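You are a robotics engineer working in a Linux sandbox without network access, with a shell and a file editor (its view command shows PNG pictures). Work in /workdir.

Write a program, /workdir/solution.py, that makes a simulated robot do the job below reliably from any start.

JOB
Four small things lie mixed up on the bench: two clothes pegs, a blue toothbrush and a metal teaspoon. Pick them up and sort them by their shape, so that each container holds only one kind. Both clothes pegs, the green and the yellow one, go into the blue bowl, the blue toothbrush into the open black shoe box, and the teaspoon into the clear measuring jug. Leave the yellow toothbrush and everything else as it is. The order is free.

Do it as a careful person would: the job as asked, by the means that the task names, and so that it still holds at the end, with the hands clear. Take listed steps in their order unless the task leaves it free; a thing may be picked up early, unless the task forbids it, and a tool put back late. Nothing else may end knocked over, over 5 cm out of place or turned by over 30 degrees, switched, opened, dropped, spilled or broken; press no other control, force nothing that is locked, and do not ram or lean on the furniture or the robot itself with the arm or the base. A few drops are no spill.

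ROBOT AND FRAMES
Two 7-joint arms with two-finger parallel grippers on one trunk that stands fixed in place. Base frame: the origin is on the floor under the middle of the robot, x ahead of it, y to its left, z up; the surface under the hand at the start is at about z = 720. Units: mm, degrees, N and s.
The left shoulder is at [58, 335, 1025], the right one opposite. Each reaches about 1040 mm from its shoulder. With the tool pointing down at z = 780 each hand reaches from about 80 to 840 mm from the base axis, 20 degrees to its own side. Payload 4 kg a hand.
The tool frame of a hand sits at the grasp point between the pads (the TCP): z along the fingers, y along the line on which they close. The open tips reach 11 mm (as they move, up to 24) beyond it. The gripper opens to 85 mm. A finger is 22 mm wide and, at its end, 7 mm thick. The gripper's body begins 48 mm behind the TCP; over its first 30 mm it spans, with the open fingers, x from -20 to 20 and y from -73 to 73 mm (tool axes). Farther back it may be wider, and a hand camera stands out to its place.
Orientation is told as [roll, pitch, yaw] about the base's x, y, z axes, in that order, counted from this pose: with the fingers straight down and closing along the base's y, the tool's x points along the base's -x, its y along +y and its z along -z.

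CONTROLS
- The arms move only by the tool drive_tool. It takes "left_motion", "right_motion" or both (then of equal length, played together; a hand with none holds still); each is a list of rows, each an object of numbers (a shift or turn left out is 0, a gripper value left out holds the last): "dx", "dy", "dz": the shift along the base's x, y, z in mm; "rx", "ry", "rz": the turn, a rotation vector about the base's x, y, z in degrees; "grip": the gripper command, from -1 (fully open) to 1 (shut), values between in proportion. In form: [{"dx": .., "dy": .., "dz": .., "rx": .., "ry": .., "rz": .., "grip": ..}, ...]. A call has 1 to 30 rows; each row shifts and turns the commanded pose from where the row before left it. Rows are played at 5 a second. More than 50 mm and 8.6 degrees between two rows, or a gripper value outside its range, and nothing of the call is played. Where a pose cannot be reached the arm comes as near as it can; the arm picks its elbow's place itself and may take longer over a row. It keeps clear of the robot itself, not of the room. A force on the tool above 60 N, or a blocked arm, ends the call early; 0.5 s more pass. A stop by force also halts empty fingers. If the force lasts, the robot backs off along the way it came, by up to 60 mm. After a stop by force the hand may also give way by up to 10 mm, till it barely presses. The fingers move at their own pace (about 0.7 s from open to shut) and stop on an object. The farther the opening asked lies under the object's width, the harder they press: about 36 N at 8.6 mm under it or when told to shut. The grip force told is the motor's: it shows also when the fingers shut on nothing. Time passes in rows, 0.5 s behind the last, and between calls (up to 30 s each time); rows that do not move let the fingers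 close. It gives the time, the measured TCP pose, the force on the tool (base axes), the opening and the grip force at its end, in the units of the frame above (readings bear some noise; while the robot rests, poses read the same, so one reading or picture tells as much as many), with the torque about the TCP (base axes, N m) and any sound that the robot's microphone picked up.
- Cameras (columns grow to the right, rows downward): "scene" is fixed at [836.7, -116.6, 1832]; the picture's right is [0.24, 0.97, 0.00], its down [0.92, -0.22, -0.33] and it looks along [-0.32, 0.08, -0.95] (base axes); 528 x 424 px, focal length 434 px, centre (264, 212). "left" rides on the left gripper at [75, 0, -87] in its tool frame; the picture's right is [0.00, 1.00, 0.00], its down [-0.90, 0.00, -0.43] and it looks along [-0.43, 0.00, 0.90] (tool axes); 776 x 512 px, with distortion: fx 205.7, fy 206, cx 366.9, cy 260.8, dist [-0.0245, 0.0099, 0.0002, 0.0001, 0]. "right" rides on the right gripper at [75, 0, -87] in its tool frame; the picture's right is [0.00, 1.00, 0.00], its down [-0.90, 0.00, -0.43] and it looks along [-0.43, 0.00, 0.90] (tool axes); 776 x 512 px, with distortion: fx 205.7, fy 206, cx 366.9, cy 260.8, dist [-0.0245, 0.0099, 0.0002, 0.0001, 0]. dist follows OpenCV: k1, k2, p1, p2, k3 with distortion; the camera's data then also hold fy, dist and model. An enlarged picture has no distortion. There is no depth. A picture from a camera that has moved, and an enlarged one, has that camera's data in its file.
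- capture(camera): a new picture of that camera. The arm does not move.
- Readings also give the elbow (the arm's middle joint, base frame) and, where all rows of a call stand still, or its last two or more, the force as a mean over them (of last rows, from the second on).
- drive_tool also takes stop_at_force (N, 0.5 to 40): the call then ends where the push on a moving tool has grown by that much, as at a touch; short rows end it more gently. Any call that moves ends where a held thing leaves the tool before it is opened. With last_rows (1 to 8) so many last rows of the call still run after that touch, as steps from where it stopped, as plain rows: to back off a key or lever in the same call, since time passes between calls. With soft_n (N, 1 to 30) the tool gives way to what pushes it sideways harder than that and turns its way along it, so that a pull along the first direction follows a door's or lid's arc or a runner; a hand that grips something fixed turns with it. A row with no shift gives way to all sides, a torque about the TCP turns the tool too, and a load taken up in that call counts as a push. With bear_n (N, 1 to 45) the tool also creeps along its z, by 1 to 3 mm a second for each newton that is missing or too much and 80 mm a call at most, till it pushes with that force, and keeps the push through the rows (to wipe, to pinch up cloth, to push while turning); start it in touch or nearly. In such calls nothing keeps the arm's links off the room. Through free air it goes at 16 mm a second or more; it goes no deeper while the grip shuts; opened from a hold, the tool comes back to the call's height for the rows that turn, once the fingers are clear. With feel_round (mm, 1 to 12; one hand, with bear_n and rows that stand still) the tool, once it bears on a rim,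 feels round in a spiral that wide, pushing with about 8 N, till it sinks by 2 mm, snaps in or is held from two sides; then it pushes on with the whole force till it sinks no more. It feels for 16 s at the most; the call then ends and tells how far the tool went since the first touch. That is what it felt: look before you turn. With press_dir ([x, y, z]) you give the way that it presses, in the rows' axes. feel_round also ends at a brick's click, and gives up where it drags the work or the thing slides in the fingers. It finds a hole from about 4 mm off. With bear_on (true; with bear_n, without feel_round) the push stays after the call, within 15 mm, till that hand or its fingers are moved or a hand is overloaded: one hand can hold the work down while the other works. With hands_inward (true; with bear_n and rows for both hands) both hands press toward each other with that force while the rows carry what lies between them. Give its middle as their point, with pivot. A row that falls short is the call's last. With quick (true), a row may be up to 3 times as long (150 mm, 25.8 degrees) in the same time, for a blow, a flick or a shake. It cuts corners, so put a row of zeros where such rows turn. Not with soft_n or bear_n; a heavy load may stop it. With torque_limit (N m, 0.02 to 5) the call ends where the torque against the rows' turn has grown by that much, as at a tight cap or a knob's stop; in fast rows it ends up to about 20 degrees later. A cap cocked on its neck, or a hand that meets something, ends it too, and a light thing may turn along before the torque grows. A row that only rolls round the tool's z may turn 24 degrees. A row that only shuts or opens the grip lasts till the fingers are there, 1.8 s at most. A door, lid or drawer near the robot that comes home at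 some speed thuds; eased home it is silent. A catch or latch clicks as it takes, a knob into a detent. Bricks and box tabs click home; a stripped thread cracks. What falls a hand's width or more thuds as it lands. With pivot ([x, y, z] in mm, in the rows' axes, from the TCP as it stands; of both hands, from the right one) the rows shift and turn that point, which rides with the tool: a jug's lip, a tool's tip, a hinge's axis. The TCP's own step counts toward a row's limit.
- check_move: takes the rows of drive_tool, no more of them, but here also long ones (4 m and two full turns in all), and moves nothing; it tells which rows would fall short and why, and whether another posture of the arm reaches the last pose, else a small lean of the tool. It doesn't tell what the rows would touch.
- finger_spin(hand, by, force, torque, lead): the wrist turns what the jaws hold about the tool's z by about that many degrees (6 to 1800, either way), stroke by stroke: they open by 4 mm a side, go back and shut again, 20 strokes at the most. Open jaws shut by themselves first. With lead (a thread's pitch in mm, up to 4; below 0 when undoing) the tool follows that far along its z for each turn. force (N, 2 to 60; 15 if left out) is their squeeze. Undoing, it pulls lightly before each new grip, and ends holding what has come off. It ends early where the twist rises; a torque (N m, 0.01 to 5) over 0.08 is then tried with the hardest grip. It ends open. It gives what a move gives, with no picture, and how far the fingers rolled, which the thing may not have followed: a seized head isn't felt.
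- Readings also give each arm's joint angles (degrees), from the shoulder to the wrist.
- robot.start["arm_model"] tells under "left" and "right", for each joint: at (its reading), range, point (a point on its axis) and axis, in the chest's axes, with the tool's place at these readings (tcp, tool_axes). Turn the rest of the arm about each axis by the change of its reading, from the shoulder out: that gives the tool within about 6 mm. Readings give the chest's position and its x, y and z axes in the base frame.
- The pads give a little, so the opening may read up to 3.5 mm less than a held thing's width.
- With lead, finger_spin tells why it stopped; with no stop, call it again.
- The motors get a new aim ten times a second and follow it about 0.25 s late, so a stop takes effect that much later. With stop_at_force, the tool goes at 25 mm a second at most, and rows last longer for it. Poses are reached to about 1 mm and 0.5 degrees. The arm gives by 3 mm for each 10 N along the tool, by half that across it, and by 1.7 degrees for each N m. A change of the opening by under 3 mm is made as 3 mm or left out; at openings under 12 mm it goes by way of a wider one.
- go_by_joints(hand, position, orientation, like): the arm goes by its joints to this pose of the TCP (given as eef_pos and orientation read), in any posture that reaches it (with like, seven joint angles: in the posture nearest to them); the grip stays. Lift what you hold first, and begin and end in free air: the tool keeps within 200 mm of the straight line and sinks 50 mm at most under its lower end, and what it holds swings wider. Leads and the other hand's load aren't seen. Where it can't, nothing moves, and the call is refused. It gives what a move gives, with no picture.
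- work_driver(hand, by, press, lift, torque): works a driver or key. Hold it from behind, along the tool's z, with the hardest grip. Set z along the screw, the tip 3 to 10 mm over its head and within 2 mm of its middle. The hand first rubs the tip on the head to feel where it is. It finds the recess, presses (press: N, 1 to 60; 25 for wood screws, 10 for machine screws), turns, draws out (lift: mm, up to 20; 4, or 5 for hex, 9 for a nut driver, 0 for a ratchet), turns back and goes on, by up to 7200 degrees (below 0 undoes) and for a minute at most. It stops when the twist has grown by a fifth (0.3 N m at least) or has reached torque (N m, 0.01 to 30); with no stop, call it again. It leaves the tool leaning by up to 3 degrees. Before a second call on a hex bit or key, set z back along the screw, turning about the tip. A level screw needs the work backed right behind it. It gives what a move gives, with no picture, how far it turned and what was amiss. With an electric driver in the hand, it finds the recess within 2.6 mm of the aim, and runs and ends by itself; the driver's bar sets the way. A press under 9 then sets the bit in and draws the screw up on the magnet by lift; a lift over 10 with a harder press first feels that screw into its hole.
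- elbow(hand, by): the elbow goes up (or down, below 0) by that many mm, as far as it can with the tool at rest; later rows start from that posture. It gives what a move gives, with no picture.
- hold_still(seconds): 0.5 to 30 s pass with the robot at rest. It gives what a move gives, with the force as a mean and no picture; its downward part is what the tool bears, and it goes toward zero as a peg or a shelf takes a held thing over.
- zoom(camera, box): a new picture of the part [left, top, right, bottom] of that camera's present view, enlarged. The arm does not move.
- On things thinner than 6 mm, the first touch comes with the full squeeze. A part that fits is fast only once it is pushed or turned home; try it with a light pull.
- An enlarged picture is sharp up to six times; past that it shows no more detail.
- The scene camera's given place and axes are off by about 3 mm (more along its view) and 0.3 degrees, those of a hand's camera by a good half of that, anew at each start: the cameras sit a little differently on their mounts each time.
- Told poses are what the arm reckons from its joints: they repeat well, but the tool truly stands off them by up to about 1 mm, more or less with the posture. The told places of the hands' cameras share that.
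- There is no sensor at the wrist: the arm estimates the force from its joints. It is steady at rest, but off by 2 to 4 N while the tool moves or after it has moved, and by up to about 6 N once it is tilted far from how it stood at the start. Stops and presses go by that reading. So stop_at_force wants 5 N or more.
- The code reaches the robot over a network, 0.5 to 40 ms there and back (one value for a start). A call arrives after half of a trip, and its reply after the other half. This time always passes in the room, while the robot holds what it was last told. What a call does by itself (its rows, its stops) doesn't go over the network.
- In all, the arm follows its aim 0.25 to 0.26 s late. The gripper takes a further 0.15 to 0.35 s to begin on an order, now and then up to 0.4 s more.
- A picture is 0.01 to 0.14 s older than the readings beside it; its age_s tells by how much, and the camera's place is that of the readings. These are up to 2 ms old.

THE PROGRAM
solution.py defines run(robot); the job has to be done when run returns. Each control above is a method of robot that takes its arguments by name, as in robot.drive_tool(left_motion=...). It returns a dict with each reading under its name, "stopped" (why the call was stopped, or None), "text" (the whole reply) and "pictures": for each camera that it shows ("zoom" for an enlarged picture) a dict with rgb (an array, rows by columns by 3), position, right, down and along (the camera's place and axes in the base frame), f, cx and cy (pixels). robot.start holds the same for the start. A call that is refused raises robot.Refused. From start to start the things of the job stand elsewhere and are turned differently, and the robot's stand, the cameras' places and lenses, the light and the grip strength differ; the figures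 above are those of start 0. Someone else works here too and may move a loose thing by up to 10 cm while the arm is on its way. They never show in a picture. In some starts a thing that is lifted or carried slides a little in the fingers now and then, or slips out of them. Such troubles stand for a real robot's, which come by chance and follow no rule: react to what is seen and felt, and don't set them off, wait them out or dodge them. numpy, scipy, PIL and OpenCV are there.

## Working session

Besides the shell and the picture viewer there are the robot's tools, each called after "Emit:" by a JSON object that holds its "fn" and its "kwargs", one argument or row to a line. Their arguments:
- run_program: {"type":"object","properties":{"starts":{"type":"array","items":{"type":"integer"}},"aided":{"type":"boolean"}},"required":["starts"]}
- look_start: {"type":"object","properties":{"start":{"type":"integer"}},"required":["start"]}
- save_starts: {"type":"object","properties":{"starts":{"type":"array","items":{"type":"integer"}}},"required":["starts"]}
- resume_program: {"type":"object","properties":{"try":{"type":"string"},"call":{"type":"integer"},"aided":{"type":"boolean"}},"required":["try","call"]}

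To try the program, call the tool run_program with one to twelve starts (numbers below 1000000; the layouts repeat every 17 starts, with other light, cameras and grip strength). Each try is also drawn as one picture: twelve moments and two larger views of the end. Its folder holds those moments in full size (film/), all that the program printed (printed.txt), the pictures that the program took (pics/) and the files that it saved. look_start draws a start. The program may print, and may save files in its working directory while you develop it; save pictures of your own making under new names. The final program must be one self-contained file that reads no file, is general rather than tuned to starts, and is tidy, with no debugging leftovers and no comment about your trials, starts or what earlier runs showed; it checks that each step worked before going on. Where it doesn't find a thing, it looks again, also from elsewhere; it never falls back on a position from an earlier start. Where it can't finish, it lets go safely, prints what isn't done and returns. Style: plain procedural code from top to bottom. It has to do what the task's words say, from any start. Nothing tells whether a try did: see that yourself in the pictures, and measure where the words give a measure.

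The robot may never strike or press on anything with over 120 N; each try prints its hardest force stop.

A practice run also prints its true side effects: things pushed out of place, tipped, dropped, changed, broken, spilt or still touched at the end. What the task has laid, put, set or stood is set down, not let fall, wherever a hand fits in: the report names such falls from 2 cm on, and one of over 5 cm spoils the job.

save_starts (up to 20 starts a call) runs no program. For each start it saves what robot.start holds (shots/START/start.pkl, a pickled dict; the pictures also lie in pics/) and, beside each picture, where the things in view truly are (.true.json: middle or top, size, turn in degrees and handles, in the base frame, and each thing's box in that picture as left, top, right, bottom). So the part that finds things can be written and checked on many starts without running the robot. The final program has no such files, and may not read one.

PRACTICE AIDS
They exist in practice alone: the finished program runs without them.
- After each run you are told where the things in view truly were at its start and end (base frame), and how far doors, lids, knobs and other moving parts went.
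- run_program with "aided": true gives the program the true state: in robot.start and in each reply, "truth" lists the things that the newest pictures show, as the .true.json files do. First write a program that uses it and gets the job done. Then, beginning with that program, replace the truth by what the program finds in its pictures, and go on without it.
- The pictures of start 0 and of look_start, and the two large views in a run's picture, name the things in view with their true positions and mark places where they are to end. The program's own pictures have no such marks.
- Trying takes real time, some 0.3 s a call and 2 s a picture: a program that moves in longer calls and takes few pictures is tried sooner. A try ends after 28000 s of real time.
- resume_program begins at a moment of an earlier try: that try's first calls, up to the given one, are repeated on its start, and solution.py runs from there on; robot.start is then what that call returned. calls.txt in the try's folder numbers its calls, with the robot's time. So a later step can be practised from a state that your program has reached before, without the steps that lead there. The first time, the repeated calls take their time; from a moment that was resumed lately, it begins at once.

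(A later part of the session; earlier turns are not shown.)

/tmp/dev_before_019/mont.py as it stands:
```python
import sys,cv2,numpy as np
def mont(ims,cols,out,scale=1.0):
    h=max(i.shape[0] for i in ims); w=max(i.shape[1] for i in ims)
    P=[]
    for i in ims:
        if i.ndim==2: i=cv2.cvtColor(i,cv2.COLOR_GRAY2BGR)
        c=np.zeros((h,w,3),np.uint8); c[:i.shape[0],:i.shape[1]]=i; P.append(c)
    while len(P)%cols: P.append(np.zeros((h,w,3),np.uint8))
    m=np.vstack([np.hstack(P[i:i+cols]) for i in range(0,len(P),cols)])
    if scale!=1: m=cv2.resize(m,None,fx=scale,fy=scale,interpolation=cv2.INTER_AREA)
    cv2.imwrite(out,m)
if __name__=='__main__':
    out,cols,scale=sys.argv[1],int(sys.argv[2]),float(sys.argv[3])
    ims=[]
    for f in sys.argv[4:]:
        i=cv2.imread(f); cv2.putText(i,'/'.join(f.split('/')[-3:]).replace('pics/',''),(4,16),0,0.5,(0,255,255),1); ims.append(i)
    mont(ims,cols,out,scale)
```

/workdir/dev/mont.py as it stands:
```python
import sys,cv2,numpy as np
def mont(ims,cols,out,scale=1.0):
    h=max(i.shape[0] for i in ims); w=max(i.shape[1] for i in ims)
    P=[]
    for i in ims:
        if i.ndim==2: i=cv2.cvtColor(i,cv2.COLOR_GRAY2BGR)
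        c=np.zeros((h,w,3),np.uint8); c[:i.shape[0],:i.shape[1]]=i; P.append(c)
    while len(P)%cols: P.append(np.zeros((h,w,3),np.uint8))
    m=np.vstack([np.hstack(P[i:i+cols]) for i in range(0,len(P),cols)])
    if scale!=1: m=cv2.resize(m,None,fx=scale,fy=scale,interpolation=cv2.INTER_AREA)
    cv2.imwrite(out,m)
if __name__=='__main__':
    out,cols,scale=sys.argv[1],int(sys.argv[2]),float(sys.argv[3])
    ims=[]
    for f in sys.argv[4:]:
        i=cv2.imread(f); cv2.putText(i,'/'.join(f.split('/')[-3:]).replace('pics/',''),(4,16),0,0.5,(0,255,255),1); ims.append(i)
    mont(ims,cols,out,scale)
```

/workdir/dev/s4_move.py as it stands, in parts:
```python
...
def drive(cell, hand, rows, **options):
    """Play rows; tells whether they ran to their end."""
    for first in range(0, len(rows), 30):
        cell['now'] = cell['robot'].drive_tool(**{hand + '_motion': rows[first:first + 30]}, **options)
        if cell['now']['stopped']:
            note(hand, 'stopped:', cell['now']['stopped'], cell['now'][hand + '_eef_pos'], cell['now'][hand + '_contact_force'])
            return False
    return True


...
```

Emit:
{"fn": "run_program", "kwargs": {
  "starts": [2012,2013,2014,2015,2016,2017,2018,2019,2020,2021,2022,2023]
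}}

```text
start 2012: the program ran to its end; ended at 249 s after 126 calls; force stops 0; side effects: none; picture: runs/027_start2012/film.png
truly, at the start (base frame, mm): clothes peg middle [430.0, 225.0, 725.0], turned 2.0 degrees; rinsing bowl middle [545.0, 470.0, 762.0], turned 178.0 degrees; clothes peg middle [655.0, 168.0, 725.0], turned -20.0 degrees; spare toothbrush middle [360.0, 19.0, 728.0], turned 78.0 degrees; shoe box middle [670.0, 10.0, 778.0], turned 0.0 degrees; teaspoon middle [422.0, -5.0, 727.0], turned -85.0 degrees; measuring jug middle [397.0, -186.0, 792.0], turned -4.0 degrees; peg arm middle [437.0, 219.0, 725.0], turned to -0.0 degrees (shut 0.0, open 13.0)
truly, at the end (base frame, mm): clothes peg middle [546.0, 470.0, 729.0], turned -105.0 degrees; rinsing bowl middle [545.0, 470.0, 762.0], turned 178.0 degrees; clothes peg middle [554.0, 470.0, 738.0], turned -16.0 degrees; spare toothbrush middle [666.0, 11.0, 732.0], turned 0.0 degrees; shoe box middle [670.0, 10.0, 778.0], turned 0.0 degrees; teaspoon middle [376.0, -184.0, 772.0], turned -3.0 degrees; measuring jug middle [397.0, -186.0, 792.0], turned -4.0 degrees
truly, parts that move: peg arm turns from 0 (shut) to 13 (open) degrees: -0 at the start, -0 to -0 on the way, -0 at the end; peg arm turns from 0 (shut) to 13 (open) degrees: -0 at the start, -0 to -0 on the way, -0 at the end; peg arm turns from 0 (shut) to 13 (open) degrees: -0 at the start, -0 to -0 on the way, -0 at the end; peg arm turns from 0 (shut) to 13 (open) degrees: -0 at the start, -0 to -0 on the way, -0 at the end; peg arm turns from 0 (shut) to 13 (open) degrees: -0 at the start, -0 to -0 on the way, -0 at the end; peg arm turns from 0 (shut) to 13 (open) degrees: -0 at the start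, -0 to -0 on the way, -0 at the end; peg arm turns from 0 (shut) to 13 (open) degrees: -0 at the start, -0 to -0 on the way, -0 at the end; peg arm turns from 0 (shut) to 13 (open) degrees: -0 at the start, -0 to -0 on the way, -0 at the end

start 2013: the program ran to its end; ended at 254 s after 135 calls; force stops 0; side effects: none; picture: runs/027_start2013/film.png
truly, at the start (base frame, mm): clothes peg middle [426.0, 235.0, 725.0], turned -119.0 degrees; rinsing bowl middle [562.0, 402.0, 762.0], turned -33.0 degrees; clothes peg middle [501.0, 157.0, 725.0], turned -73.0 degrees; spare toothbrush middle [407.0, -137.0, 728.0], turned 57.0 degrees; shoe box middle [720.0, -40.0, 778.0], turned 0.0 degrees; teaspoon middle [447.0, 81.0, 727.0], turned 8.0 degrees; measuring jug middle [464.0, -394.0, 792.0], turned 127.0 degrees; peg arm middle [417.0, 232.0, 725.0], turned to -0.0 degrees (shut 0.0, open 13.0); peg arm middle [497.0, 148.0, 725.0], turned to -0.0 degrees (shut 0.0, open 13.0)
truly, at the end (base frame, mm): clothes peg middle [561.0, 403.0, 729.0], turned 45.0 degrees; rinsing bowl middle [562.0, 402.0, 762.0], turned -33.0 degrees; clothes peg middle [548.0, 406.0, 737.0], turned 99.0 degrees; spare toothbrush middle [714.0, -39.0, 732.0], turned -1.0 degrees; shoe box middle [720.0, -40.0, 778.0], turned 0.0 degrees; teaspoon middle [475.0, -423.0, 785.0], turned 86.0 degrees; measuring jug middle [464.0, -394.0, 792.0], turned 127.0 degrees
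truly, parts that move: peg arm turns from 0 (shut) to 13 (open) degrees: -0 at the start, -0 to -0 on the way, -0 at the end; peg arm turns from 0 (shut) to 13 (open) degrees: -0 at the start, -0 to -0 on the way, -0 at the end; peg arm turns from 0 (shut) to 13 (open) degrees: -0 at the start, -0 to -0 on the way, -0 at the end; peg arm turns from 0 (shut) to 13 (open) degrees: -0 at the start, -0 to -0 on the way, -0 at the end; peg arm turns from 0 (shut) to 13 (open) degrees: -0 at the start, -0 to -0 on the way, -0 at the end; peg arm turns from 0 (shut) to 13 (open) degrees: -0 at the start, -0 to -0 on the way, -0 at the end; peg arm turns from 0 (shut) to 13 (open) degrees: -0 at the start, -0 to -0 on the way, -0 at the end; peg arm turns from 0 (shut) to 13 (open) degrees: -0 at the start, -0 to -0 on the way, -0 at the end

start 2014: the program ran to its end; ended at 283 s after 147 calls; force stops 0; side effects: none; picture: runs/027_start2014/film.png
truly, at the start (base frame, mm): clothes peg middle [588.0, 66.0, 725.0], turned -87.0 degrees; rinsing bowl middle [508.0, 378.0, 762.0], turned 98.0 degrees; clothes peg middle [540.0, 55.0, 725.0], turned -75.0 degrees; spare toothbrush middle [316.0, -108.0, 728.0], turned -91.0 degrees; shoe box middle [670.0, -90.0, 778.0], turned 0.0 degrees; teaspoon middle [445.0, -247.0, 727.0], turned 25.0 degrees; measuring jug middle [376.0, -429.0, 792.0], turned 166.0 degrees; peg arm middle [536.0, 46.0, 725.0], turned to -0.0 degrees (shut 0.0, open 13.0); peg arm middle [582.0, 59.0, 725.0], turned to -0.0 degrees (shut 0.0, open 13.0)
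truly, at the end (base frame, mm): clothes peg middle [509.0, 378.0, 729.0], turned -103.0 degrees; rinsing bowl middle [508.0, 378.0, 762.0], turned 98.0 degrees; clothes peg middle [518.0, 377.0, 738.0], turned -15.0 degrees; spare toothbrush middle [671.0, -91.0, 732.0], turned -180.0 degrees; shoe box middle [670.0, -89.0, 778.0], turned 0.0 degrees; teaspoon middle [391.0, -451.0, 786.0], turned 92.0 degrees; measuring jug middle [376.0, -429.0, 792.0], turned 166.0 degrees
truly, parts that move: peg arm turns from 0 (shut) to 13 (open) degrees: -0 at the start, -0 to -0 on the way, -0 at the end; peg arm turns from 0 (shut) to 13 (open) degrees: -0 at the start, -0 to -0 on the way, -0 at the end; peg arm turns from 0 (shut) to 13 (open) degrees: -0 at the start, -0 to -0 on the way, -0 at the end; peg arm turns from 0 (shut) to 13 (open) degrees: -0 at the start, -0 to -0 on the way, -0 at the end; peg arm turns from 0 (shut) to 13 (open) degrees: -0 at the start, -0 to -0 on the way, -0 at the end; peg arm turns from 0 (shut) to 13 (open) degrees: -0 at the start, -0 to -0 on the way, -0 at the end; peg arm turns from 0 (shut) to 13 (open) degrees: -0 at the start, -0 to -0 on the way, -0 at the end; peg arm turns from 0 (shut) to 13 (open) degrees: -0 at the start, -0 to -0 on the way, -0 at the end

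start 2015: the program ran to its end; ended at 494 s after 258 calls; force stops 0; side effects: none; picture: runs/027_start2015/film.png
truly, at the start (base frame, mm): clothes peg middle [458.0, 209.0, 725.0], turned 22.0 degrees; rinsing bowl middle [678.0, 370.0, 762.0], turned -178.0 degrees; clothes peg middle [396.0, 162.0, 725.0], turned -105.0 degrees; spare toothbrush middle [432.0, -103.0, 728.0], turned -87.0 degrees; shoe box middle [720.0, -40.0, 778.0], turned 0.0 degrees; teaspoon middle [464.0, 41.0, 727.0], turned -166.0 degrees; measuring jug middle [464.0, -486.0, 792.0], turned 117.0 degrees; peg arm middle [467.0, 205.0, 725.0], turned to -0.0 degrees (shut 0.0, open 13.0); peg arm middle [388.0, 157.0, 725.0], turned to -0.0 degrees (shut 0.0, open 13.0)
truly, at the end (base frame, mm): clothes peg middle [676.0, 372.0, 729.0], turned 44.0 degrees; rinsing bowl middle [678.0, 370.0, 762.0], turned -178.0 degrees; clothes peg middle [704.0, 370.0, 740.0], turned -89.0 degrees; spare toothbrush middle [723.0, -42.0, 732.0], turned 180.0 degrees; shoe box middle [720.0, -40.0, 778.0], turned 0.0 degrees; teaspoon middle [474.0, -519.0, 786.0], turned 85.0 degrees; measuring jug middle [464.0, -486.0, 792.0], turned 117.0 degrees
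truly, parts that move: peg arm turns from 0 (shut) to 13 (open) degrees: -0 at the start, -0 to -0 on the way, -0 at the end; peg arm turns from 0 (shut) to 13 (open) degrees: -0 at the start, -0 to -0 on the way, -0 at the end; peg arm turns from 0 (shut) to 13 (open) degrees: -0 at the start, -0 to -0 on the way, -0 at the end; peg arm turns from 0 (shut) to 13 (open) degrees: -0 at the start, -0 to -0 on the way, -0 at the end; peg arm turns from 0 (shut) to 13 (open) degrees: -0 at the start, -0 to -0 on the way, -0 at the end; peg arm turns from 0 (shut) to 13 (open) degrees: -0 at the start, -0 to -0 on the way, -0 at the end; peg arm turns from 0 (shut) to 13 (open) degrees: -0 at the start, -0 to -0 on the way, -0 at the end; peg arm turns from 0 (shut) to 13 (open) degrees: -0 at the start, -0 to -0 on the way, -0 at the end

start 2016: the program ran to its end; ended at 252 s after 136 calls; force stops 0; side effects: none; picture: runs/027_start2016/film.png
truly, at the start (base frame, mm): clothes peg middle [565.0, 146.0, 725.0], turned 34.0 degrees; rinsing bowl middle [487.0, 313.0, 762.0], turned 104.0 degrees; clothes peg middle [283.0, 129.0, 725.0], turned -66.0 degrees; spare toothbrush middle [286.0, -177.0, 728.0], turned -99.0 degrees; shoe box middle [620.0, -40.0, 778.0], turned 0.0 degrees; teaspoon middle [345.0, -3.0, 727.0], turned 16.0 degrees; measuring jug middle [402.0, -453.0, 792.0], turned -76.0 degrees; wire drying stand middle [638.0, -385.0, 784.0], turned -90.0 degrees
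truly, at the end (base frame, mm): clothes peg middle [485.0, 315.0, 729.0], turned 30.0 degrees; rinsing bowl middle [487.0, 313.0, 762.0], turned 104.0 degrees; clothes peg middle [494.0, 305.0, 738.0], turned -62.0 degrees; spare toothbrush middle [619.0, -40.0, 732.0], turned 180.0 degrees; shoe box middle [620.0, -40.0, 778.0], turned 0.0 degrees; teaspoon middle [400.0, -456.0, 785.0], turned 89.0 degrees; measuring jug middle [402.0, -453.0, 792.0], turned -76.0 degrees; desk fan vanes middle [660.0, -643.0, 985.0], turned to 0.0 degrees (shut 0.0, open 180.0)
truly, parts that move: desk fan vanes turns from 0 (shut) to 180 (open) degrees: 0 at the start, 0 to 0 on the way, 0 at the end; peg arm turns from 0 (shut) to 13 (open) degrees: -0 at the start, -0 to -0 on the way, -0 at the end; peg arm turns from 0 (shut) to 13 (open) degrees: -0 at the start, -0 to -0 on the way, -0 at the end; peg arm turns from 0 (shut) to 13 (open) degrees: -0 at the start, -0 to -0 on the way, -0 at the end; peg arm turns from 0 (shut) to 13 (open) degrees: -0 at the start, -0 to -0 on the way, -0 at the end; peg arm turns from 0 (shut) to 13 (open) degrees: -0 at the start, -0 to -0 on the way, -0 at the end; peg arm turns from 0 (shut) to 13 (open) degrees: -0 at the start, -0 to -0 on the way, -0 at the end; peg arm turns from 0 (shut) to 13 (open) degrees: -0 at the start, -0 to -0 on the way, -0 at the end

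start 2017: the program ran to its end; ended at 329 s after 166 calls; force stops 0; side effects: none; picture: runs/027_start2017/film.png
truly, at the start (base frame, mm): clothes peg middle [416.0, 302.0, 725.0], turned -17.0 degrees; rinsing bowl middle [603.0, 248.0, 762.0], turned 164.0 degrees; clothes peg middle [445.0, 159.0, 725.0], turned 171.0 degrees; spare toothbrush middle [359.0, 41.0, 728.0], turned -124.0 degrees; shoe box middle [670.0, -40.0, 778.0], turned 0.0 degrees; teaspoon middle [462.0, -217.0, 727.0], turned -10.0 degrees; measuring jug middle [380.0, -420.0, 792.0], turned -83.0 degrees; peg arm middle [439.0, 166.0, 725.0], turned to -0.0 degrees (shut 0.0, open 13.0); peg arm middle [421.0, 294.0, 725.0], turned to -0.0 degrees (shut 0.0, open 13.0)
truly, at the end (base frame, mm): clothes peg middle [607.0, 247.0, 729.0], turned -135.0 degrees; rinsing bowl middle [603.0, 248.0, 762.0], turned 164.0 degrees; clothes peg middle [603.0, 259.0, 738.0], turned 140.0 degrees; spare toothbrush middle [669.0, -39.0, 732.0], turned 180.0 degrees; shoe box middle [670.0, -40.0, 778.0], turned 0.0 degrees; teaspoon middle [368.0, -416.0, 783.0], turned 60.0 degrees; measuring jug middle [380.0, -420.0, 792.0], turned -83.0 degrees
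truly, parts that move: peg arm turns from 0 (shut) to 13 (open) degrees: -0 at the start, -0 to -0 on the way, -0 at the end; peg arm turns from 0 (shut) to 13 (open) degrees: -0 at the start, -0 to -0 on the way, -0 at the end; peg arm turns from 0 (shut) to 13 (open) degrees: -0 at the start, -0 to -0 on the way, -0 at the end; peg arm turns from 0 (shut) to 13 (open) degrees: -0 at the start, -0 to -0 on the way, -0 at the end; peg arm turns from 0 (shut) to 13 (open) degrees: -0 at the start, -0 to -0 on the way, -0 at the end; peg arm turns from 0 (shut) to 13 (open) degrees: -0 at the start, -0 to -0 on the way, -0 at the end; peg arm turns from 0 (shut) to 13 (open) degrees: -0 at the start, -0 to -0 on the way, -0 at the end; peg arm turns from 0 (shut) to 13 (open) degrees: -0 at the start, -0 to -0 on the way, -0 at the end

start 2018: the program ran to its end; ended at 258 s after 132 calls; force stops 0; side effects: none; picture: runs/027_start2018/film.png
truly, at the start (base frame, mm): clothes peg middle [591.0, 204.0, 725.0], turned -162.0 degrees; rinsing bowl middle [412.0, 371.0, 762.0], turned -85.0 degrees; clothes peg middle [589.0, 128.0, 725.0], turned 144.0 degrees; spare toothbrush middle [362.0, -32.0, 728.0], turned 71.0 degrees; shoe box middle [670.0, -40.0, 778.0], turned 0.0 degrees; teaspoon middle [453.0, -106.0, 727.0], turned 82.0 degrees; measuring jug middle [389.0, -509.0, 792.0], turned -122.0 degrees; wire drying stand middle [688.0, -385.0, 784.0], turned -90.0 degrees
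truly, at the end (base frame, mm): clothes peg middle [413.0, 371.0, 729.0], turned -165.0 degrees; rinsing bowl middle [412.0, 371.0, 762.0], turned -85.0 degrees; clothes peg middle [415.0, 381.0, 739.0], turned 103.0 degrees; spare toothbrush middle [667.0, -39.0, 732.0], turned 0.0 degrees; shoe box middle [670.0, -40.0, 778.0], turned 0.0 degrees; teaspoon middle [397.0, -514.0, 785.0], turned 88.0 degrees; measuring jug middle [389.0, -509.0, 792.0], turned -122.0 degrees; peg arm middle [420.0, 389.0, 737.0], turned to -0.0 degrees (shut 0.0, open 13.0); peg arm middle [404.0, 375.0, 729.0], turned to -0.0 degrees (shut 0.0, open 13.0)
truly, parts that move: peg arm turns from 0 (shut) to 13 (open) degrees: -0 at the start, -0 to -0 on the way, -0 at the end; peg arm turns from 0 (shut) to 13 (open) degrees: -0 at the start, -0 to -0 on the way, -0 at the end; peg arm turns from 0 (shut) to 13 (open) degrees: -0 at the start, -0 to -0 on the way, -0 at the end; peg arm turns from 0 (shut) to 13 (open) degrees: -0 at the start, -0 to -0 on the way, -0 at the end; peg arm turns from 0 (shut) to 13 (open) degrees: -0 at the start, -0 to -0 on the way, -0 at the end; peg arm turns from 0 (shut) to 13 (open) degrees: -0 at the start, -0 to -0 on the way, -0 at the end; peg arm turns from 0 (shut) to 13 (open) degrees: -0 at the start, -0 to -0 on the way, -0 at the end; peg arm turns from 0 (shut) to 13 (open) degrees: -0 at the start, -0 to -0 on the way, -0 at the end

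start 2019: the program ran to its end; ended at 233 s after 124 calls; force stops 0; side effects: none; picture: runs/027_start2019/film.png
truly, at the start (base frame, mm): clothes peg middle [335.0, 240.0, 725.0], turned -13.0 degrees; rinsing bowl middle [503.0, 363.0, 762.0], turned -166.0 degrees; clothes peg middle [612.0, 120.0, 725.0], turned 159.0 degrees; spare toothbrush middle [383.0, 98.0, 728.0], turned -94.0 degrees; shoe box middle [670.0, -40.0, 778.0], turned 0.0 degrees; teaspoon middle [404.0, -82.0, 727.0], turned -98.0 degrees; measuring jug middle [403.0, -401.0, 792.0], turned 122.0 degrees; peg arm middle [340.0, 232.0, 725.0], turned to -0.0 degrees (shut 0.0, open 13.0); wire drying stand middle [688.0, -385.0, 784.0], turned -90.0 degrees
truly, at the end (base frame, mm): clothes peg middle [506.0, 361.0, 729.0], turned -105.0 degrees; rinsing bowl middle [503.0, 363.0, 762.0], turned -166.0 degrees; clothes peg middle [494.0, 364.0, 738.0], turned 165.0 degrees; spare toothbrush middle [670.0, -41.0, 732.0], turned 180.0 degrees; shoe box middle [670.0, -40.0, 778.0], turned 0.0 degrees; teaspoon middle [410.0, -432.0, 786.0], turned 92.0 degrees; measuring jug middle [403.0, -401.0, 792.0], turned 122.0 degrees; peg arm middle [489.0, 372.0, 736.0], turned to -0.0 degrees (shut 0.0, open 13.0)
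truly, parts that move: peg arm turns from 0 (shut) to 13 (open) degrees: -0 at the start, -0 to -0 on the way, -0 at the end; peg arm turns from 0 (shut) to 13 (open) degrees: -0 at the start, -0 to -0 on the way, -0 at the end; peg arm turns from 0 (shut) to 13 (open) degrees: -0 at the start, -0 to -0 on the way, -0 at the end; peg arm turns from 0 (shut) to 13 (open) degrees: -0 at the start, -0 to -0 on the way, -0 at the end; peg arm turns from 0 (shut) to 13 (open) degrees: -0 at the start, -0 to -0 on the way, -0 at the end; peg arm turns from 0 (shut) to 13 (open) degrees: -0 at the start, -0 to -0 on the way, -0 at the end; peg arm turns from 0 (shut) to 13 (open) degrees: -0 at the start, -0 to -0 on the way, -0 at the end; peg arm turns from 0 (shut) to 13 (open) degrees: -0 at the start, -0 to -0 on the way, -0 at the end

start 2020: the program ran to its end; ended at 250 s after 133 calls; force stops 0; side effects: none; picture: runs/027_start2020/film.png
truly, at the start (base frame, mm): clothes peg middle [379.0, 298.0, 725.0], turned -99.0 degrees; rinsing bowl middle [552.0, 139.0, 762.0], turned -3.0 degrees; clothes peg middle [404.0, 109.0, 725.0], turned -57.0 degrees; spare toothbrush middle [300.0, 17.0, 728.0], turned -74.0 degrees; shoe box middle [620.0, -90.0, 778.0], turned 0.0 degrees; teaspoon middle [387.0, -160.0, 727.0], turned 94.0 degrees; measuring jug middle [333.0, -524.0, 792.0], turned 146.0 degrees; peg arm middle [402.0, 99.0, 725.0], turned to -0.0 degrees (shut 0.0, open 13.0); peg arm middle [372.0, 292.0, 725.0], turned to -0.0 degrees (shut 0.0, open 13.0); wire drying stand middle [638.0, -435.0, 784.0], turned -90.0 degrees
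truly, at the end (base frame, mm): clothes peg middle [558.0, 137.0, 729.0], turned -132.0 degrees; rinsing bowl middle [552.0, 139.0, 762.0], turned -3.0 degrees; clothes peg middle [529.0, 145.0, 731.0], turned 69.0 degrees; spare toothbrush middle [621.0, -92.0, 732.0], turned -180.0 degrees; shoe box middle [620.0, -90.0, 778.0], turned 0.0 degrees; teaspoon middle [340.0, -549.0, 785.0], turned 71.0 degrees; measuring jug middle [333.0, -524.0, 792.0], turned 146.0 degrees
truly, parts that move: peg arm turns from 0 (shut) to 13 (open) degrees: -0 at the start, -0 to -0 on the way, -0 at the end; peg arm turns from 0 (shut) to 13 (open) degrees: -0 at the start, -0 to -0 on the way, -0 at the end; peg arm turns from 0 (shut) to 13 (open) degrees: -0 at the start, -0 to -0 on the way, -0 at the end; peg arm turns from 0 (shut) to 13 (open) degrees: -0 at the start, -0 to -0 on the way, -0 at the end; peg arm turns from 0 (shut) to 13 (open) degrees: -0 at the start, -0 to -0 on the way, -0 at the end; peg arm turns from 0 (shut) to 13 (open) degrees: -0 at the start, -0 to -0 on the way, -0 at the end; peg arm turns from 0 (shut) to 13 (open) degrees: -0 at the start, -0 to -0 on the way, -0 at the end; peg arm turns from 0 (shut) to 13 (open) degrees: -0 at the start, -0 to -0 on the way, -0 at the end

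start 2021: the program ran to its end; ended at 273 s after 135 calls; force stops 0; side effects: none; picture: runs/027_start2021/film.png
truly, at the start (base frame, mm): clothes peg middle [547.0, 58.0, 725.0], turned 142.0 degrees; rinsing bowl middle [408.0, 328.0, 762.0], turned -32.0 degrees; clothes peg middle [380.0, 115.0, 725.0], turned -115.0 degrees; spare toothbrush middle [320.0, 27.0, 728.0], turned 88.0 degrees; shoe box middle [670.0, -90.0, 778.0], turned 0.0 degrees; teaspoon middle [402.0, -139.0, 727.0], turned -14.0 degrees; measuring jug middle [438.0, -515.0, 792.0], turned -109.0 degrees; peg arm middle [371.0, 111.0, 725.0], turned to -0.0 degrees (shut 0.0, open 13.0); peg arm middle [545.0, 68.0, 725.0], turned to -0.0 degrees (shut 0.0, open 13.0)
truly, at the end (base frame, mm): clothes peg middle [411.0, 329.0, 729.0], turned -120.0 degrees; rinsing bowl middle [408.0, 328.0, 762.0], turned -32.0 degrees; clothes peg middle [419.0, 324.0, 742.0], turned -40.0 degrees; spare toothbrush middle [673.0, -89.0, 732.0], turned 0.0 degrees; shoe box middle [670.0, -90.0, 778.0], turned 0.0 degrees; teaspoon middle [444.0, -520.0, 786.0], turned 90.0 degrees; measuring jug middle [438.0, -515.0, 792.0], turned -109.0 degrees; peg arm middle [402.0, 326.0, 729.0], turned to -0.0 degrees (shut 0.0, open 13.0); peg arm middle [423.0, 320.0, 734.0], turned to -0.0 degrees (shut 0.0, open 13.0)
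truly, parts that move: peg arm turns from 0 (shut) to 13 (open) degrees: -0 at the start, -0 to -0 on the way, -0 at the end; peg arm turns from 0 (shut) to 13 (open) degrees: -0 at the start, -0 to -0 on the way, -0 at the end; peg arm turns from 0 (shut) to 13 (open) degrees: -0 at the start, -0 to -0 on the way, -0 at the end; peg arm turns from 0 (shut) to 13 (open) degrees: -0 at the start, -0 to -0 on the way, -0 at the end; peg arm turns from 0 (shut) to 13 (open) degrees: -0 at the start, -0 to -0 on the way, -0 at the end; peg arm turns from 0 (shut) to 13 (open) degrees: -0 at the start, -0 to -0 on the way, -0 at the end; peg arm turns from 0 (shut) to 13 (open) degrees: -0 at the start, -0 to -0 on the way, -0 at the end; peg arm turns from 0 (shut) to 13 (open) degrees: -0 at the start, -0 to -0 on the way, -0 at the end

start 2022: the program ran to its end; ended at 231 s after 124 calls; force stops 0; side effects: none; picture: runs/027_start2022/film.png
truly, at the start (base frame, mm): clothes peg middle [431.0, 334.0, 725.0], turned 178.0 degrees; rinsing bowl middle [579.0, 186.0, 762.0], turned -99.0 degrees; clothes peg middle [323.0, 106.0, 725.0], turned 116.0 degrees; spare toothbrush middle [340.0, -85.0, 728.0], turned -89.0 degrees; shoe box middle [670.0, -40.0, 778.0], turned 0.0 degrees; teaspoon middle [407.0, -17.0, 727.0], turned 61.0 degrees; measuring jug middle [440.0, -374.0, 792.0], turned -13.0 degrees; peg arm middle [424.0, 341.0, 725.0], turned to -0.0 degrees (shut 0.0, open 13.0); peg arm middle [326.0, 115.0, 725.0], turned to -0.0 degrees (shut 0.0, open 13.0)
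truly, at the end (base frame, mm): clothes peg middle [582.0, 185.0, 729.0], turned -135.0 degrees; rinsing bowl middle [579.0, 186.0, 762.0], turned -99.0 degrees; clothes peg middle [583.0, 177.0, 739.0], turned 134.0 degrees; spare toothbrush middle [663.0, -40.0, 732.0], turned -180.0 degrees; shoe box middle [670.0, -40.0, 778.0], turned 0.0 degrees; teaspoon middle [415.0, -385.0, 785.0], turned 59.0 degrees; measuring jug middle [440.0, -374.0, 792.0], turned -13.0 degrees
truly, parts that move: peg arm turns from 0 (shut) to 13 (open) degrees: -0 at the start, -0 to -0 on the way, -0 at the end; peg arm turns from 0 (shut) to 13 (open) degrees: -0 at the start, -0 to -0 on the way, -0 at the end; peg arm turns from 0 (shut) to 13 (open) degrees: -0 at the start, -0 to -0 on the way, -0 at the end; peg arm turns from 0 (shut) to 13 (open) degrees: -0 at the start, -0 to -0 on the way, -0 at the end; peg arm turns from 0 (shut) to 13 (open) degrees: -0 at the start, -0 to -0 on the way, -0 at the end; peg arm turns from 0 (shut) to 13 (open) degrees: -0 at the start, -0 to -0 on the way, -0 at the end; peg arm turns from 0 (shut) to 13 (open) degrees: -0 at the start, -0 to -0 on the way, -0 at the end; peg arm turns from 0 (shut) to 13 (open) degrees: -0 at the start, -0 to -0 on the way, -0 at the end

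start 2023: the program ran to its end; ended at 249 s after 136 calls; force stops 0; side effects: none; picture: runs/027_start2023/film.png
truly, at the start (base frame, mm): clothes peg middle [429.0, 240.0, 725.0], turned 67.0 degrees; rinsing bowl middle [644.0, 263.0, 762.0], turned 7.0 degrees; clothes peg middle [530.0, 142.0, 725.0], turned -169.0 degrees; spare toothbrush middle [438.0, 49.0, 728.0], turned -74.0 degrees; shoe box middle [735.0, -29.0, 778.0], turned 98.0 degrees; teaspoon middle [521.0, 8.0, 727.0], turned 85.0 degrees; measuring jug middle [438.0, -316.0, 792.0], turned -70.0 degrees; peg arm middle [438.0, 244.0, 725.0], turned to -0.0 degrees (shut 0.0, open 13.0); peg arm middle [522.0, 147.0, 725.0], turned to -0.0 degrees (shut 0.0, open 13.0)
truly, at the end (base frame, mm): clothes peg middle [645.0, 260.0, 729.0], turned -134.0 degrees; rinsing bowl middle [644.0, 263.0, 762.0], turned 7.0 degrees; clothes peg middle [640.0, 271.0, 738.0], turned 179.0 degrees; spare toothbrush middle [735.0, -27.0, 732.0], turned -120.0 degrees; shoe box middle [735.0, -29.0, 778.0], turned 98.0 degrees; teaspoon middle [416.0, -308.0, 785.0], turned 29.0 degrees; measuring jug middle [438.0, -316.0, 792.0], turned -70.0 degrees
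truly, parts that move: peg arm turns from 0 (shut) to 13 (open) degrees: -0 at the start, -0 to -0 on the way, -0 at the end; peg arm turns from 0 (shut) to 13 (open) degrees: -0 at the start, -0 to -0 on the way, -0 at the end; peg arm turns from 0 (shut) to 13 (open) degrees: -0 at the start, -0 to -0 on the way, -0 at the end; peg arm turns from 0 (shut) to 13 (open) degrees: -0 at the start, -0 to -0 on the way, -0 at the end; peg arm turns from 0 (shut) to 13 (open) degrees: -0 at the start, -0 to -0 on the way, -0 at the end; peg arm turns from 0 (shut) to 13 (open) degrees: -0 at the start, -0 to -0 on the way, -0 at the end; peg arm turns from 0 (shut) to 13 (open) degrees: -0 at the start, -0 to -0 on the way, -0 at the end; peg arm turns from 0 (shut) to 13 (open) degrees: -0 at the start, -0 to -0 on the way, -0 at the end
```

View /workdir/runs/027_start2015/film.png

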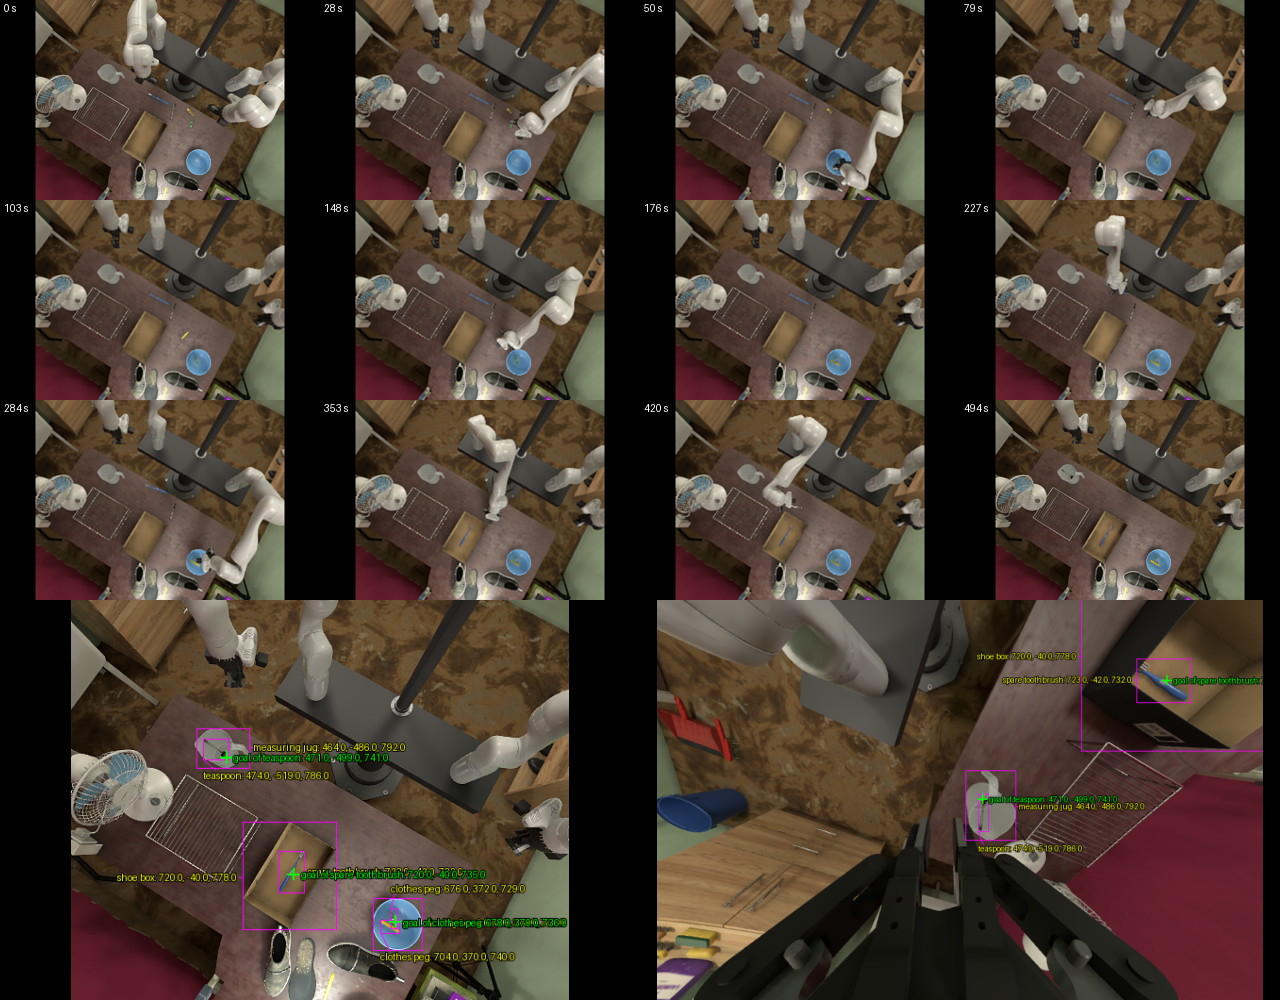

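```bash
cd /workdir && for d in runs/027_*; do echo $d $(wc -c < $d/printed.txt); done; sed 's/drive_tool/d/;s/ s / /' runs/027_start2015/calls.txt | tr '\n' ';'; echo; ls runs/027_start2015/pics | grep png | tr '\n' ' '
```

```text
runs/027_start2012 0
runs/027_start2013 0
runs/027_start2014 0
runs/027_start2015 0
runs/027_start2016 0
runs/027_start2017 0
runs/027_start2018 0
runs/027_start2019 0
runs/027_start2020 0
runs/027_start2021 0
runs/027_start2022 0
runs/027_start2023 0
1 2.9 d;2 5.9 d;3 5.9 zoom;4 6.0 zoom;5 6.0 zoom;6 6.0 zoom;7 15.0 d;8 15.0 capture;9 15.1 zoom;10 22.1 d;11 22.1 capture;12 22.2 zoom;13 23.3 capture;14 23.3 zoom;15 24.8 check_move;16 26.1 d;17 28.1 d;18 35.8 d;19 35.8 capture;20 37.9 d;21 38.6 d;22 40.4 d;23 41.1 d;24 42.1 d;25 42.6 check_move;26 45.3 d;27 46.0 d;28 46.0 capture;29 50.3 d;30 50.3 capture;31 54.7 d;32 55.9 d;33 58.0 d;34 59.1 d;35 59.1 capture;36 59.2 zoom;37 63.8 d;38 63.8 capture;39 63.9 zoom;40 65.5 check_move;41 66.6 d;42 71.5 d;43 79.3 d;44 79.3 capture;45 81.4 d;46 82.2 d;47 83.5 d;48 84.2 d;49 85.5 d;50 96.3 check_move;51 98.3 d;52 99.6 d;53 100.3 d;54 103.2 d;55 103.2 zoom;56 103.2 zoom;57 103.3 zoom;58 103.3 zoom;59 108.1 zoom;60 108.2 zoom;61 108.2 zoom;62 108.2 zoom;63 117.8 d;64 117.9 capture;65 117.9 zoom;66 121.8 d;67 121.8 capture;68 121.9 zoom;69 123.5 check_move;70 124.6 d;71 126.4 d;72 134.1 d;73 134.1 capture;74 136.2 d;75 136.9 d;76 138.2 d;77 148.2 check_move;78 152.7 d;79 153.4 d;80 153.5 capture;81 156.8 d;82 156.8 capture;83 161.4 d;84 162.5 d;85 164.6 d;86 166.2 d;87 167.4 elbow;88 167.4 capture;89 167.5 zoom;90 175.9 d;91 179.4 d;92 181.1 elbow;93 181.1 capture;94 181.2 zoom;95 188.9 d;96 190.3 elbow;97 190.3 capture;98 190.4 zoom;99 191.4 capture;100 191.5 zoom;101 192.9 check_move;102 194.3 d;103 199.4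 d;104 207.1 d;105 207.2 capture;106 208.0 d;107 210.1 d;108 212.0 d;109 213.5 elbow;110 213.5 capture;111 213.6 zoom;112 215.7 d;113 215.8 capture;114 215.8 zoom;115 217.2 check_move;116 217.9 d;117 219.1 d;118 226.8 d;119 226.8 capture;120 228.9 d;121 229.6 d;122 231.0 d;123 231.7 d;124 232.2 d;125 233.6 d;126 235.5 d;127 238.2 d;128 238.2 zoom;129 238.2 zoom;130 238.3 zoom;131 238.3 zoom;132 247.7 d;133 247.7 capture;134 247.8 zoom;135 252.6 d;136 252.6 capture;137 252.7 zoom;138 258.4 d;139 258.4 zoom;140 258.4 zoom;141 258.5 zoom;142 258.5 zoom;143 267.1 d;144 267.2 capture;145 267.2 zoom;146 269.8 d;147 269.8 capture;148 269.9 zoom;149 274.8 d;150 274.8 zoom;151 274.9 zoom;152 274.9 zoom;153 274.9 zoom;154 284.2 d;155 284.3 capture;156 284.3 zoom;157 288.2 d;158 288.2 zoom;159 288.2 zoom;160 288.3 zoom;161 288.3 zoom;162 297.4 d;163 297.4 capture;164 297.5 zoom;165 299.0 check_move;166 300.9 d;167 302.2 d;168 309.9 d;169 310.0 capture;170 312.0 d;171 312.7 d;172 314.0 d;173 314.8 d;174 316.3 d;175 316.8 check_move;176 321.1 d;177 321.8 d;178 321.9 capture;179 324.4 d;180 324.5 capture;181 330.4 d;182 331.5 d;183 333.4 d;184 334.7 d;185 334.8 capture;186 334.8 zoom;187 339.3 d;188 339.3 capture;189 339.4 zoom;190 340.8 check_move;191 341.9 d;192 343.2 d;193 350.9 d;194 350.9 capture;195 353.2 d;196 354.5 d;197 355.8 check_move;198 360.0 d;199 362.2 d;200 363.3 d;201 364.2 d;202 367.3 d;203 367.3 zoom;204 367.4 zoom;205 367.4 zoom;206 367.4 zoom;207 376.2 d;208 376.2 capture;209 376.2 zoom;210 377.7 check_move;211 379.8 d;212 386.1 d;213 393.8 d;214 393.8 capture;215 395.7 d;216 397.0 d;217 397.9 d;218 398.8 d;219 402.2 check_move;220 403.5 d;221 404.8 d;222 405.8 d;223 412.1 d;224 412.1 zoom;225 412.1 zoom;226 412.2 zoom;227 412.2 zoom;228 420.2 d;229 422.2 elbow;230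 422.2 capture;231 422.2 zoom;232 424.1 check_move;233 425.2 d;234 431.5 d;235 439.3 d;236 439.3 capture;237 441.1 d;238 442.5 d;239 445.8 check_move;240 452.4 d;241 453.2 d;242 453.2 capture;243 454.6 d;244 454.6 capture;245 461.4 d;246 462.5 d;247 464.0 d;248 469.5 d;249 475.8 d;250 485.4 go_by_joints;251 486.6 d;252 486.6 capture;253 486.6 zoom;254 494.2 d;255 494.2 zoom;256 494.2 zoom;257 494.2 zoom;258 494.3 zoom;
000_left.png 000_right.png 000_scene.png 004_zoom.png 005_zoom.png 006_zoom.png 007_zoom.png 010_left.png 011_zoom.png 014_left.png 015_zoom.png 016_left.png 017_zoom.png 024_left.png 034_left.png 037_left.png 043_left.png 044_zoom.png 047_left.png 048_zoom.png 055_left.png 069_zoom.png 070_zoom.png 071_zoom.png 072_zoom.png 073_zoom.png 074_zoom.png 075_zoom.png 076_zoom.png 079_left.png 080_zoom.png 082_left.png 083_zoom.png 090_left.png 098_left.png 101_left.png 108_left.png 109_zoom.png 114_right.png 115_zoom.png 119_right.png 120_zoom.png 121_right.png 122_zoom.png 128_right.png 134_right.png 135_zoom.png 137_right.png 138_zoom.png 144_right.png 153_zoom.png 154_zoom.png 155_zoom.png 156_zoom.png 159_left.png 160_zoom.png 162_left.png 163_zoom.png 165_zoom.png 166_zoom.png 167_zoom.png 168_zoom.png 171_left.png 172_zoom.png 174_left.png 175_zoom.png 177_zoom.png 178_zoom.png 179_zoom.png 180_zoom.png 183_left.png 184_zoom.png 186_zoom.png 187_zoom.png 188_zoom.png 189_zoom.png 191_right.png 192_zoom.png 198_right.png 208_right.png 210_right.png 216_right.png 217_zoom.png 219_right.png 220_zoom.png 225_right.png 235_zoom.png 236_zoom.png 237_zoom.png 238_zoom.png 241_right.png 242_zoom.png 247_right.png 258_zoom.png 259_zoom.png 260_zoom.png 261_zoom.png 265_right.png 266_zoom.png 271_right.png 278_right.png 280_right.png 289_right.png 290_zoom.png 292_zoom.png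 293_zoom.png 294_zoom.png 296_zoom.png 
```

```bash
cd /workdir/runs/027_start2015/pics && python3 /workdir/dev/mont.py /tmp/m.png 4 0.55 055_left.png 079_left.png 128_right.png 144_right.png 159_left.png 162_left.png 171_left.png 174_left.png 183_left.png 191_right.png 225_right.png 241_right.png 247_right.png 265_right.png 271_right.png 289_right.png
```

```text
(no output)
```

View /tmp/m.png

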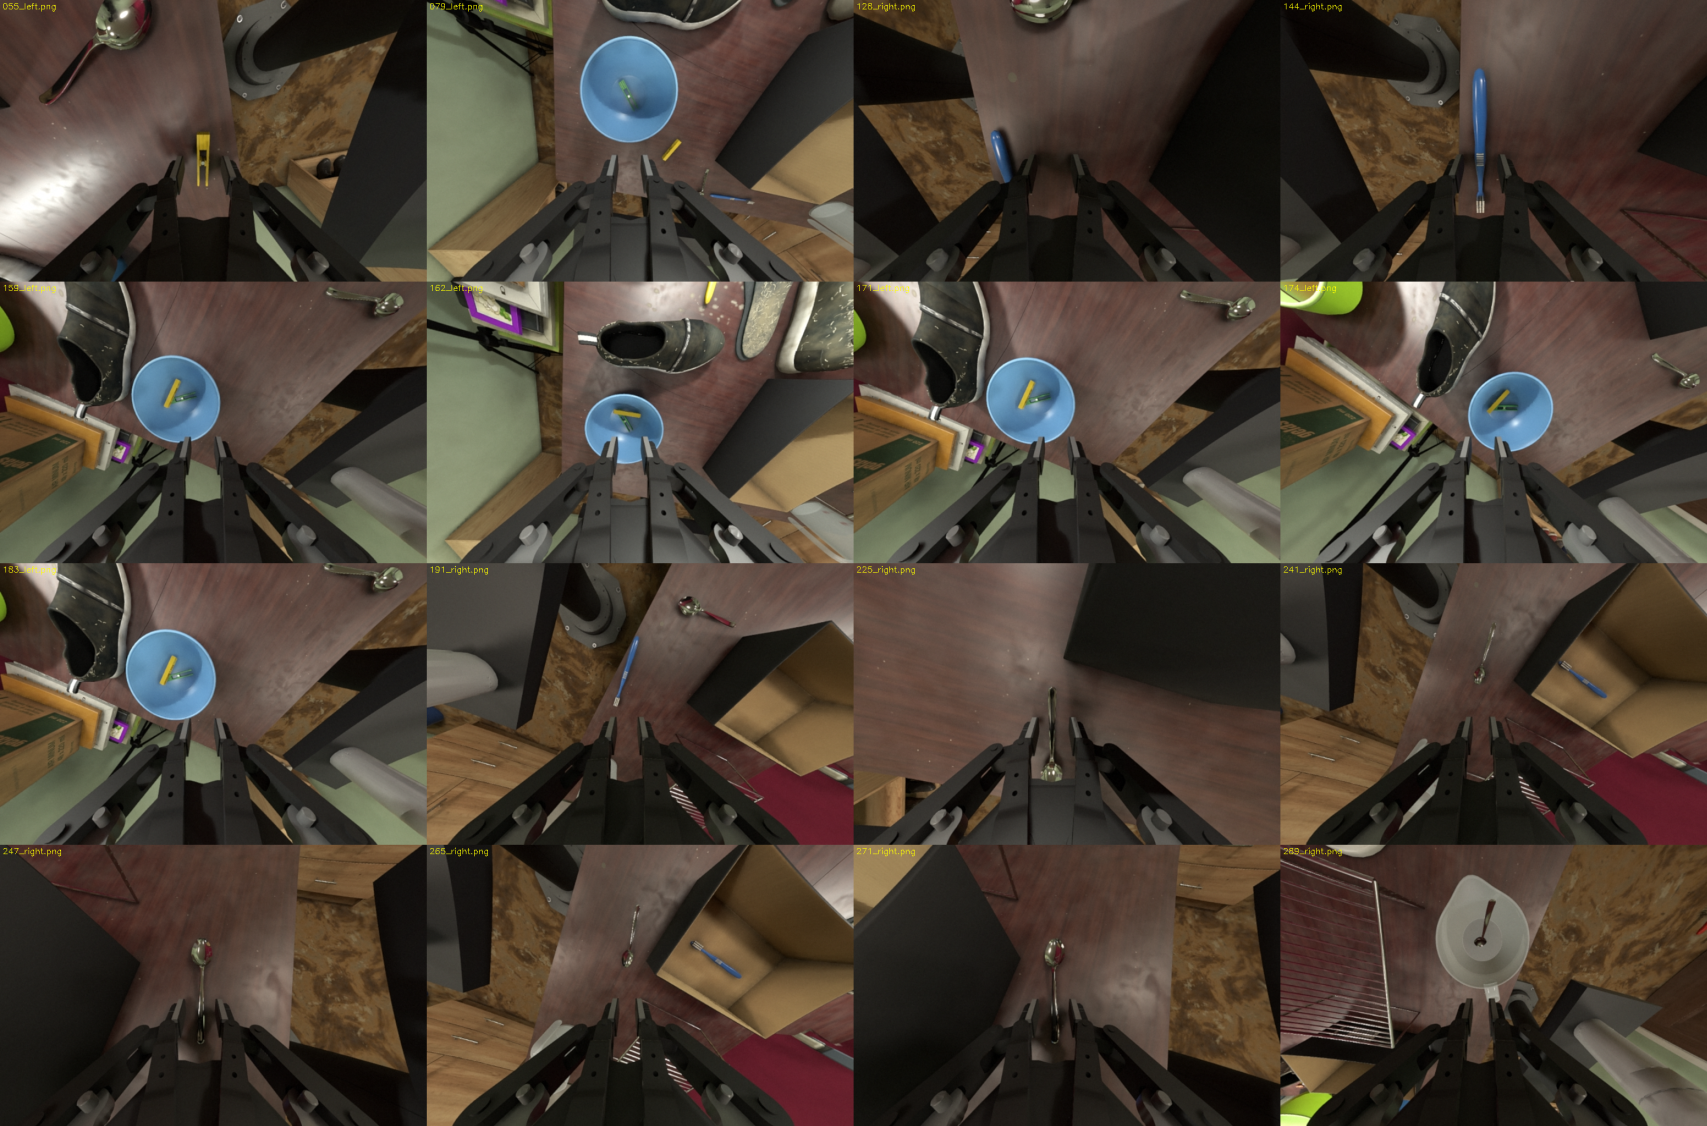

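```bash
cd /workdir/dev && cat util.py; cat ev16.py; cat ../runs/027_start2015/pics/162_left.json | head -c 900
```

```text
import json,cv2,numpy as np,pickle,glob
from mont import mont
def loadpic(f):
    c=json.load(open(f.replace('.png','.json')))
    c={k:(np.array(v,float) if isinstance(v,list) else v) for k,v in c.items()}
    c['rgb']=cv2.imread(f)[:,:,::-1].copy(); return c
def proj(c,P):
    d=np.asarray(P,float)-c['position']; z=d@c['along']
    x=(d@c['right'])/z; y=(d@c['down'])/z
    if 'dist' in c:
        k1,k2,p1,p2,k3=c['dist']; r=x*x+y*y; k=1+k1*r+k2*r*r+k3*r**3
        x,y=x*k+2*p1*x*y+p2*(r+2*x*x), y*k+p1*(r+2*y*y)+2*p2*x*y
    return np.stack([c['cx']+c['f']*x,c['cy']+c.get('fy',c['f'])*y],-1)
def plane(c,o,a,b,ra,rb,s,grid=10):
    A,B=np.meshgrid(np.arange(ra[0],ra[1],1/s),np.arange(rb[0],rb[1],1/s))
    uv=proj(c,np.array(o)+A[...,None]*np.array(a)+B[...,None]*np.array(b)).astype(np.float32)
    im=cv2.remap(c['rgb'][:,:,::-1],uv[...,0],uv[...,1],cv2.INTER_CUBIC)
    if grid:
        im=(255*(im/255.)**0.6).astype(np.uint8); ov=im.copy()
        for x in range(ra[0],ra[1],grid):
            cv2.line(ov,(int((x-ra[0])*s),0),(int((x-ra[0])*s),5000),(0,255,255) if x%50==0 else (255,255,255),1)
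            if x%(2*grid)==0: cv2.putText(im,str(x),(int((x-ra[0])*s),12),0,0.35,(0,0,255)); cv2.putText(ov,str(x),(int((x-ra[0])*s),12),0,0.35,(0,0,255))
        for y in range(rb[0],rb[1],grid):
            cv2.line(ov,(0,int((y-rb[0])*s)),(5000,int((y-rb[0])*s)),(0,255,255) if y%50==0 else (255,255,255),1)
            if y%(2*grid)==0: cv2.putText(im,str(y),(0,int((y-rb[0])*s)),0,0.35,(0,0,255)); cv2.putText(ov,str(y),(0,int((y-rb[0])*s)),0,0.35,(0,0,255))
        im=cv2.addWeighted(im,0.75,ov,0.25,0)
    return im
def ray(c,u):
    p=np.array([[u]],float)
    K=np.array([[c['f'],0,c['cx']],[0,c.get('fy',c['f']),c['cy']],[0,0,1]])
    x,y=cv2.undistortPoints(p,K,c.get('dist',np.zeros(5)))[0,0]
    d=c['along']+x*c['right']+y*c['down']; return d/np.linalg.norm(d)
def tri(*obs):
    A=np.zeros((3,3)); b=np.zeros(3)
    for c,u in obs:
        d=ray(c,u); M=np.eye(3)-np.outer(d,d); A+=M; b+=M@c['position']
    return np.linalg.solve(A,b).round()
def onplane(c,u,z):
    d=ray(c,u); return (c['position']+d*(z-c['position'][2])/d[2]).round(1)
from ev11 import *
def stats(d,k):
    T=truth(k); r=[k]
    for cam in ('scene','left','right'):
        c=loadpic(d+'pics/000_%s.png'%cam); g=None if cam=='scene' else (TOOL_DOWN,85)
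        t=bench_tone(c,g); v=top_view([c],(300,-500),(800,500),2.5,t,g)
        m=v['seen']&(abs(v['green'])<0.06)&(abs(v['yellow'])<0.08)
        G=c['rgb'].astype(np.float32).mean(-1); hf=G-cv2.GaussianBlur(G,(0,0),0.8)
        b=silhouette(v,'bowl',tplace(T,'bowl'),-15)&v['seen']&(v['green']-v['yellow']>0.5)
        r+=[t[0],t[1],t[2],np.median(abs(hf)),np.percentile(abs(hf),99.5)/np.exp(t[0])*10,np.median((v['green']-v['yellow'])[b]) if b.sum()>50 else np.nan, np.percentile(v['light'][m],99)]
    return r
old=np.array([stats(d,k) for k,d in starts() if k<1000]); new=np.array([stats('/workdir/shots/%d/'%k,k) for k in range(1000,1060)])
N=[c+'.'+n for c in 'SLR' for n in ('light','g','y','noise','sharp','bowl','glare')]
for j,n in enumerate(N,1):
    lo,hi=np.nanmin(old[:,j]),np.nanmax(old[:,j]); w=0.05*(hi-lo)
    print(n,'%.2f..%.2f'%(lo,hi),' '.join('%d:%.2f'%(r[0],r[j]) for r in new if r[j]<lo-w or r[j]>hi+w))
{"position": [798.8, 391.2, 1017.6], "right": [0.2589, -0.9659, -0.0], "down": [-0.8721, -0.2337, 0.43], "along": [-0.4155, -0.1113, -0.9028], "f": 205.7, "cx": 366.9, "cy": 260.8, "fy": 206.0, "dist": [-0.0245, 0.0099, 0.0002, 0.0001, 0], "model": "radial", "age_s": 0.075}
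```

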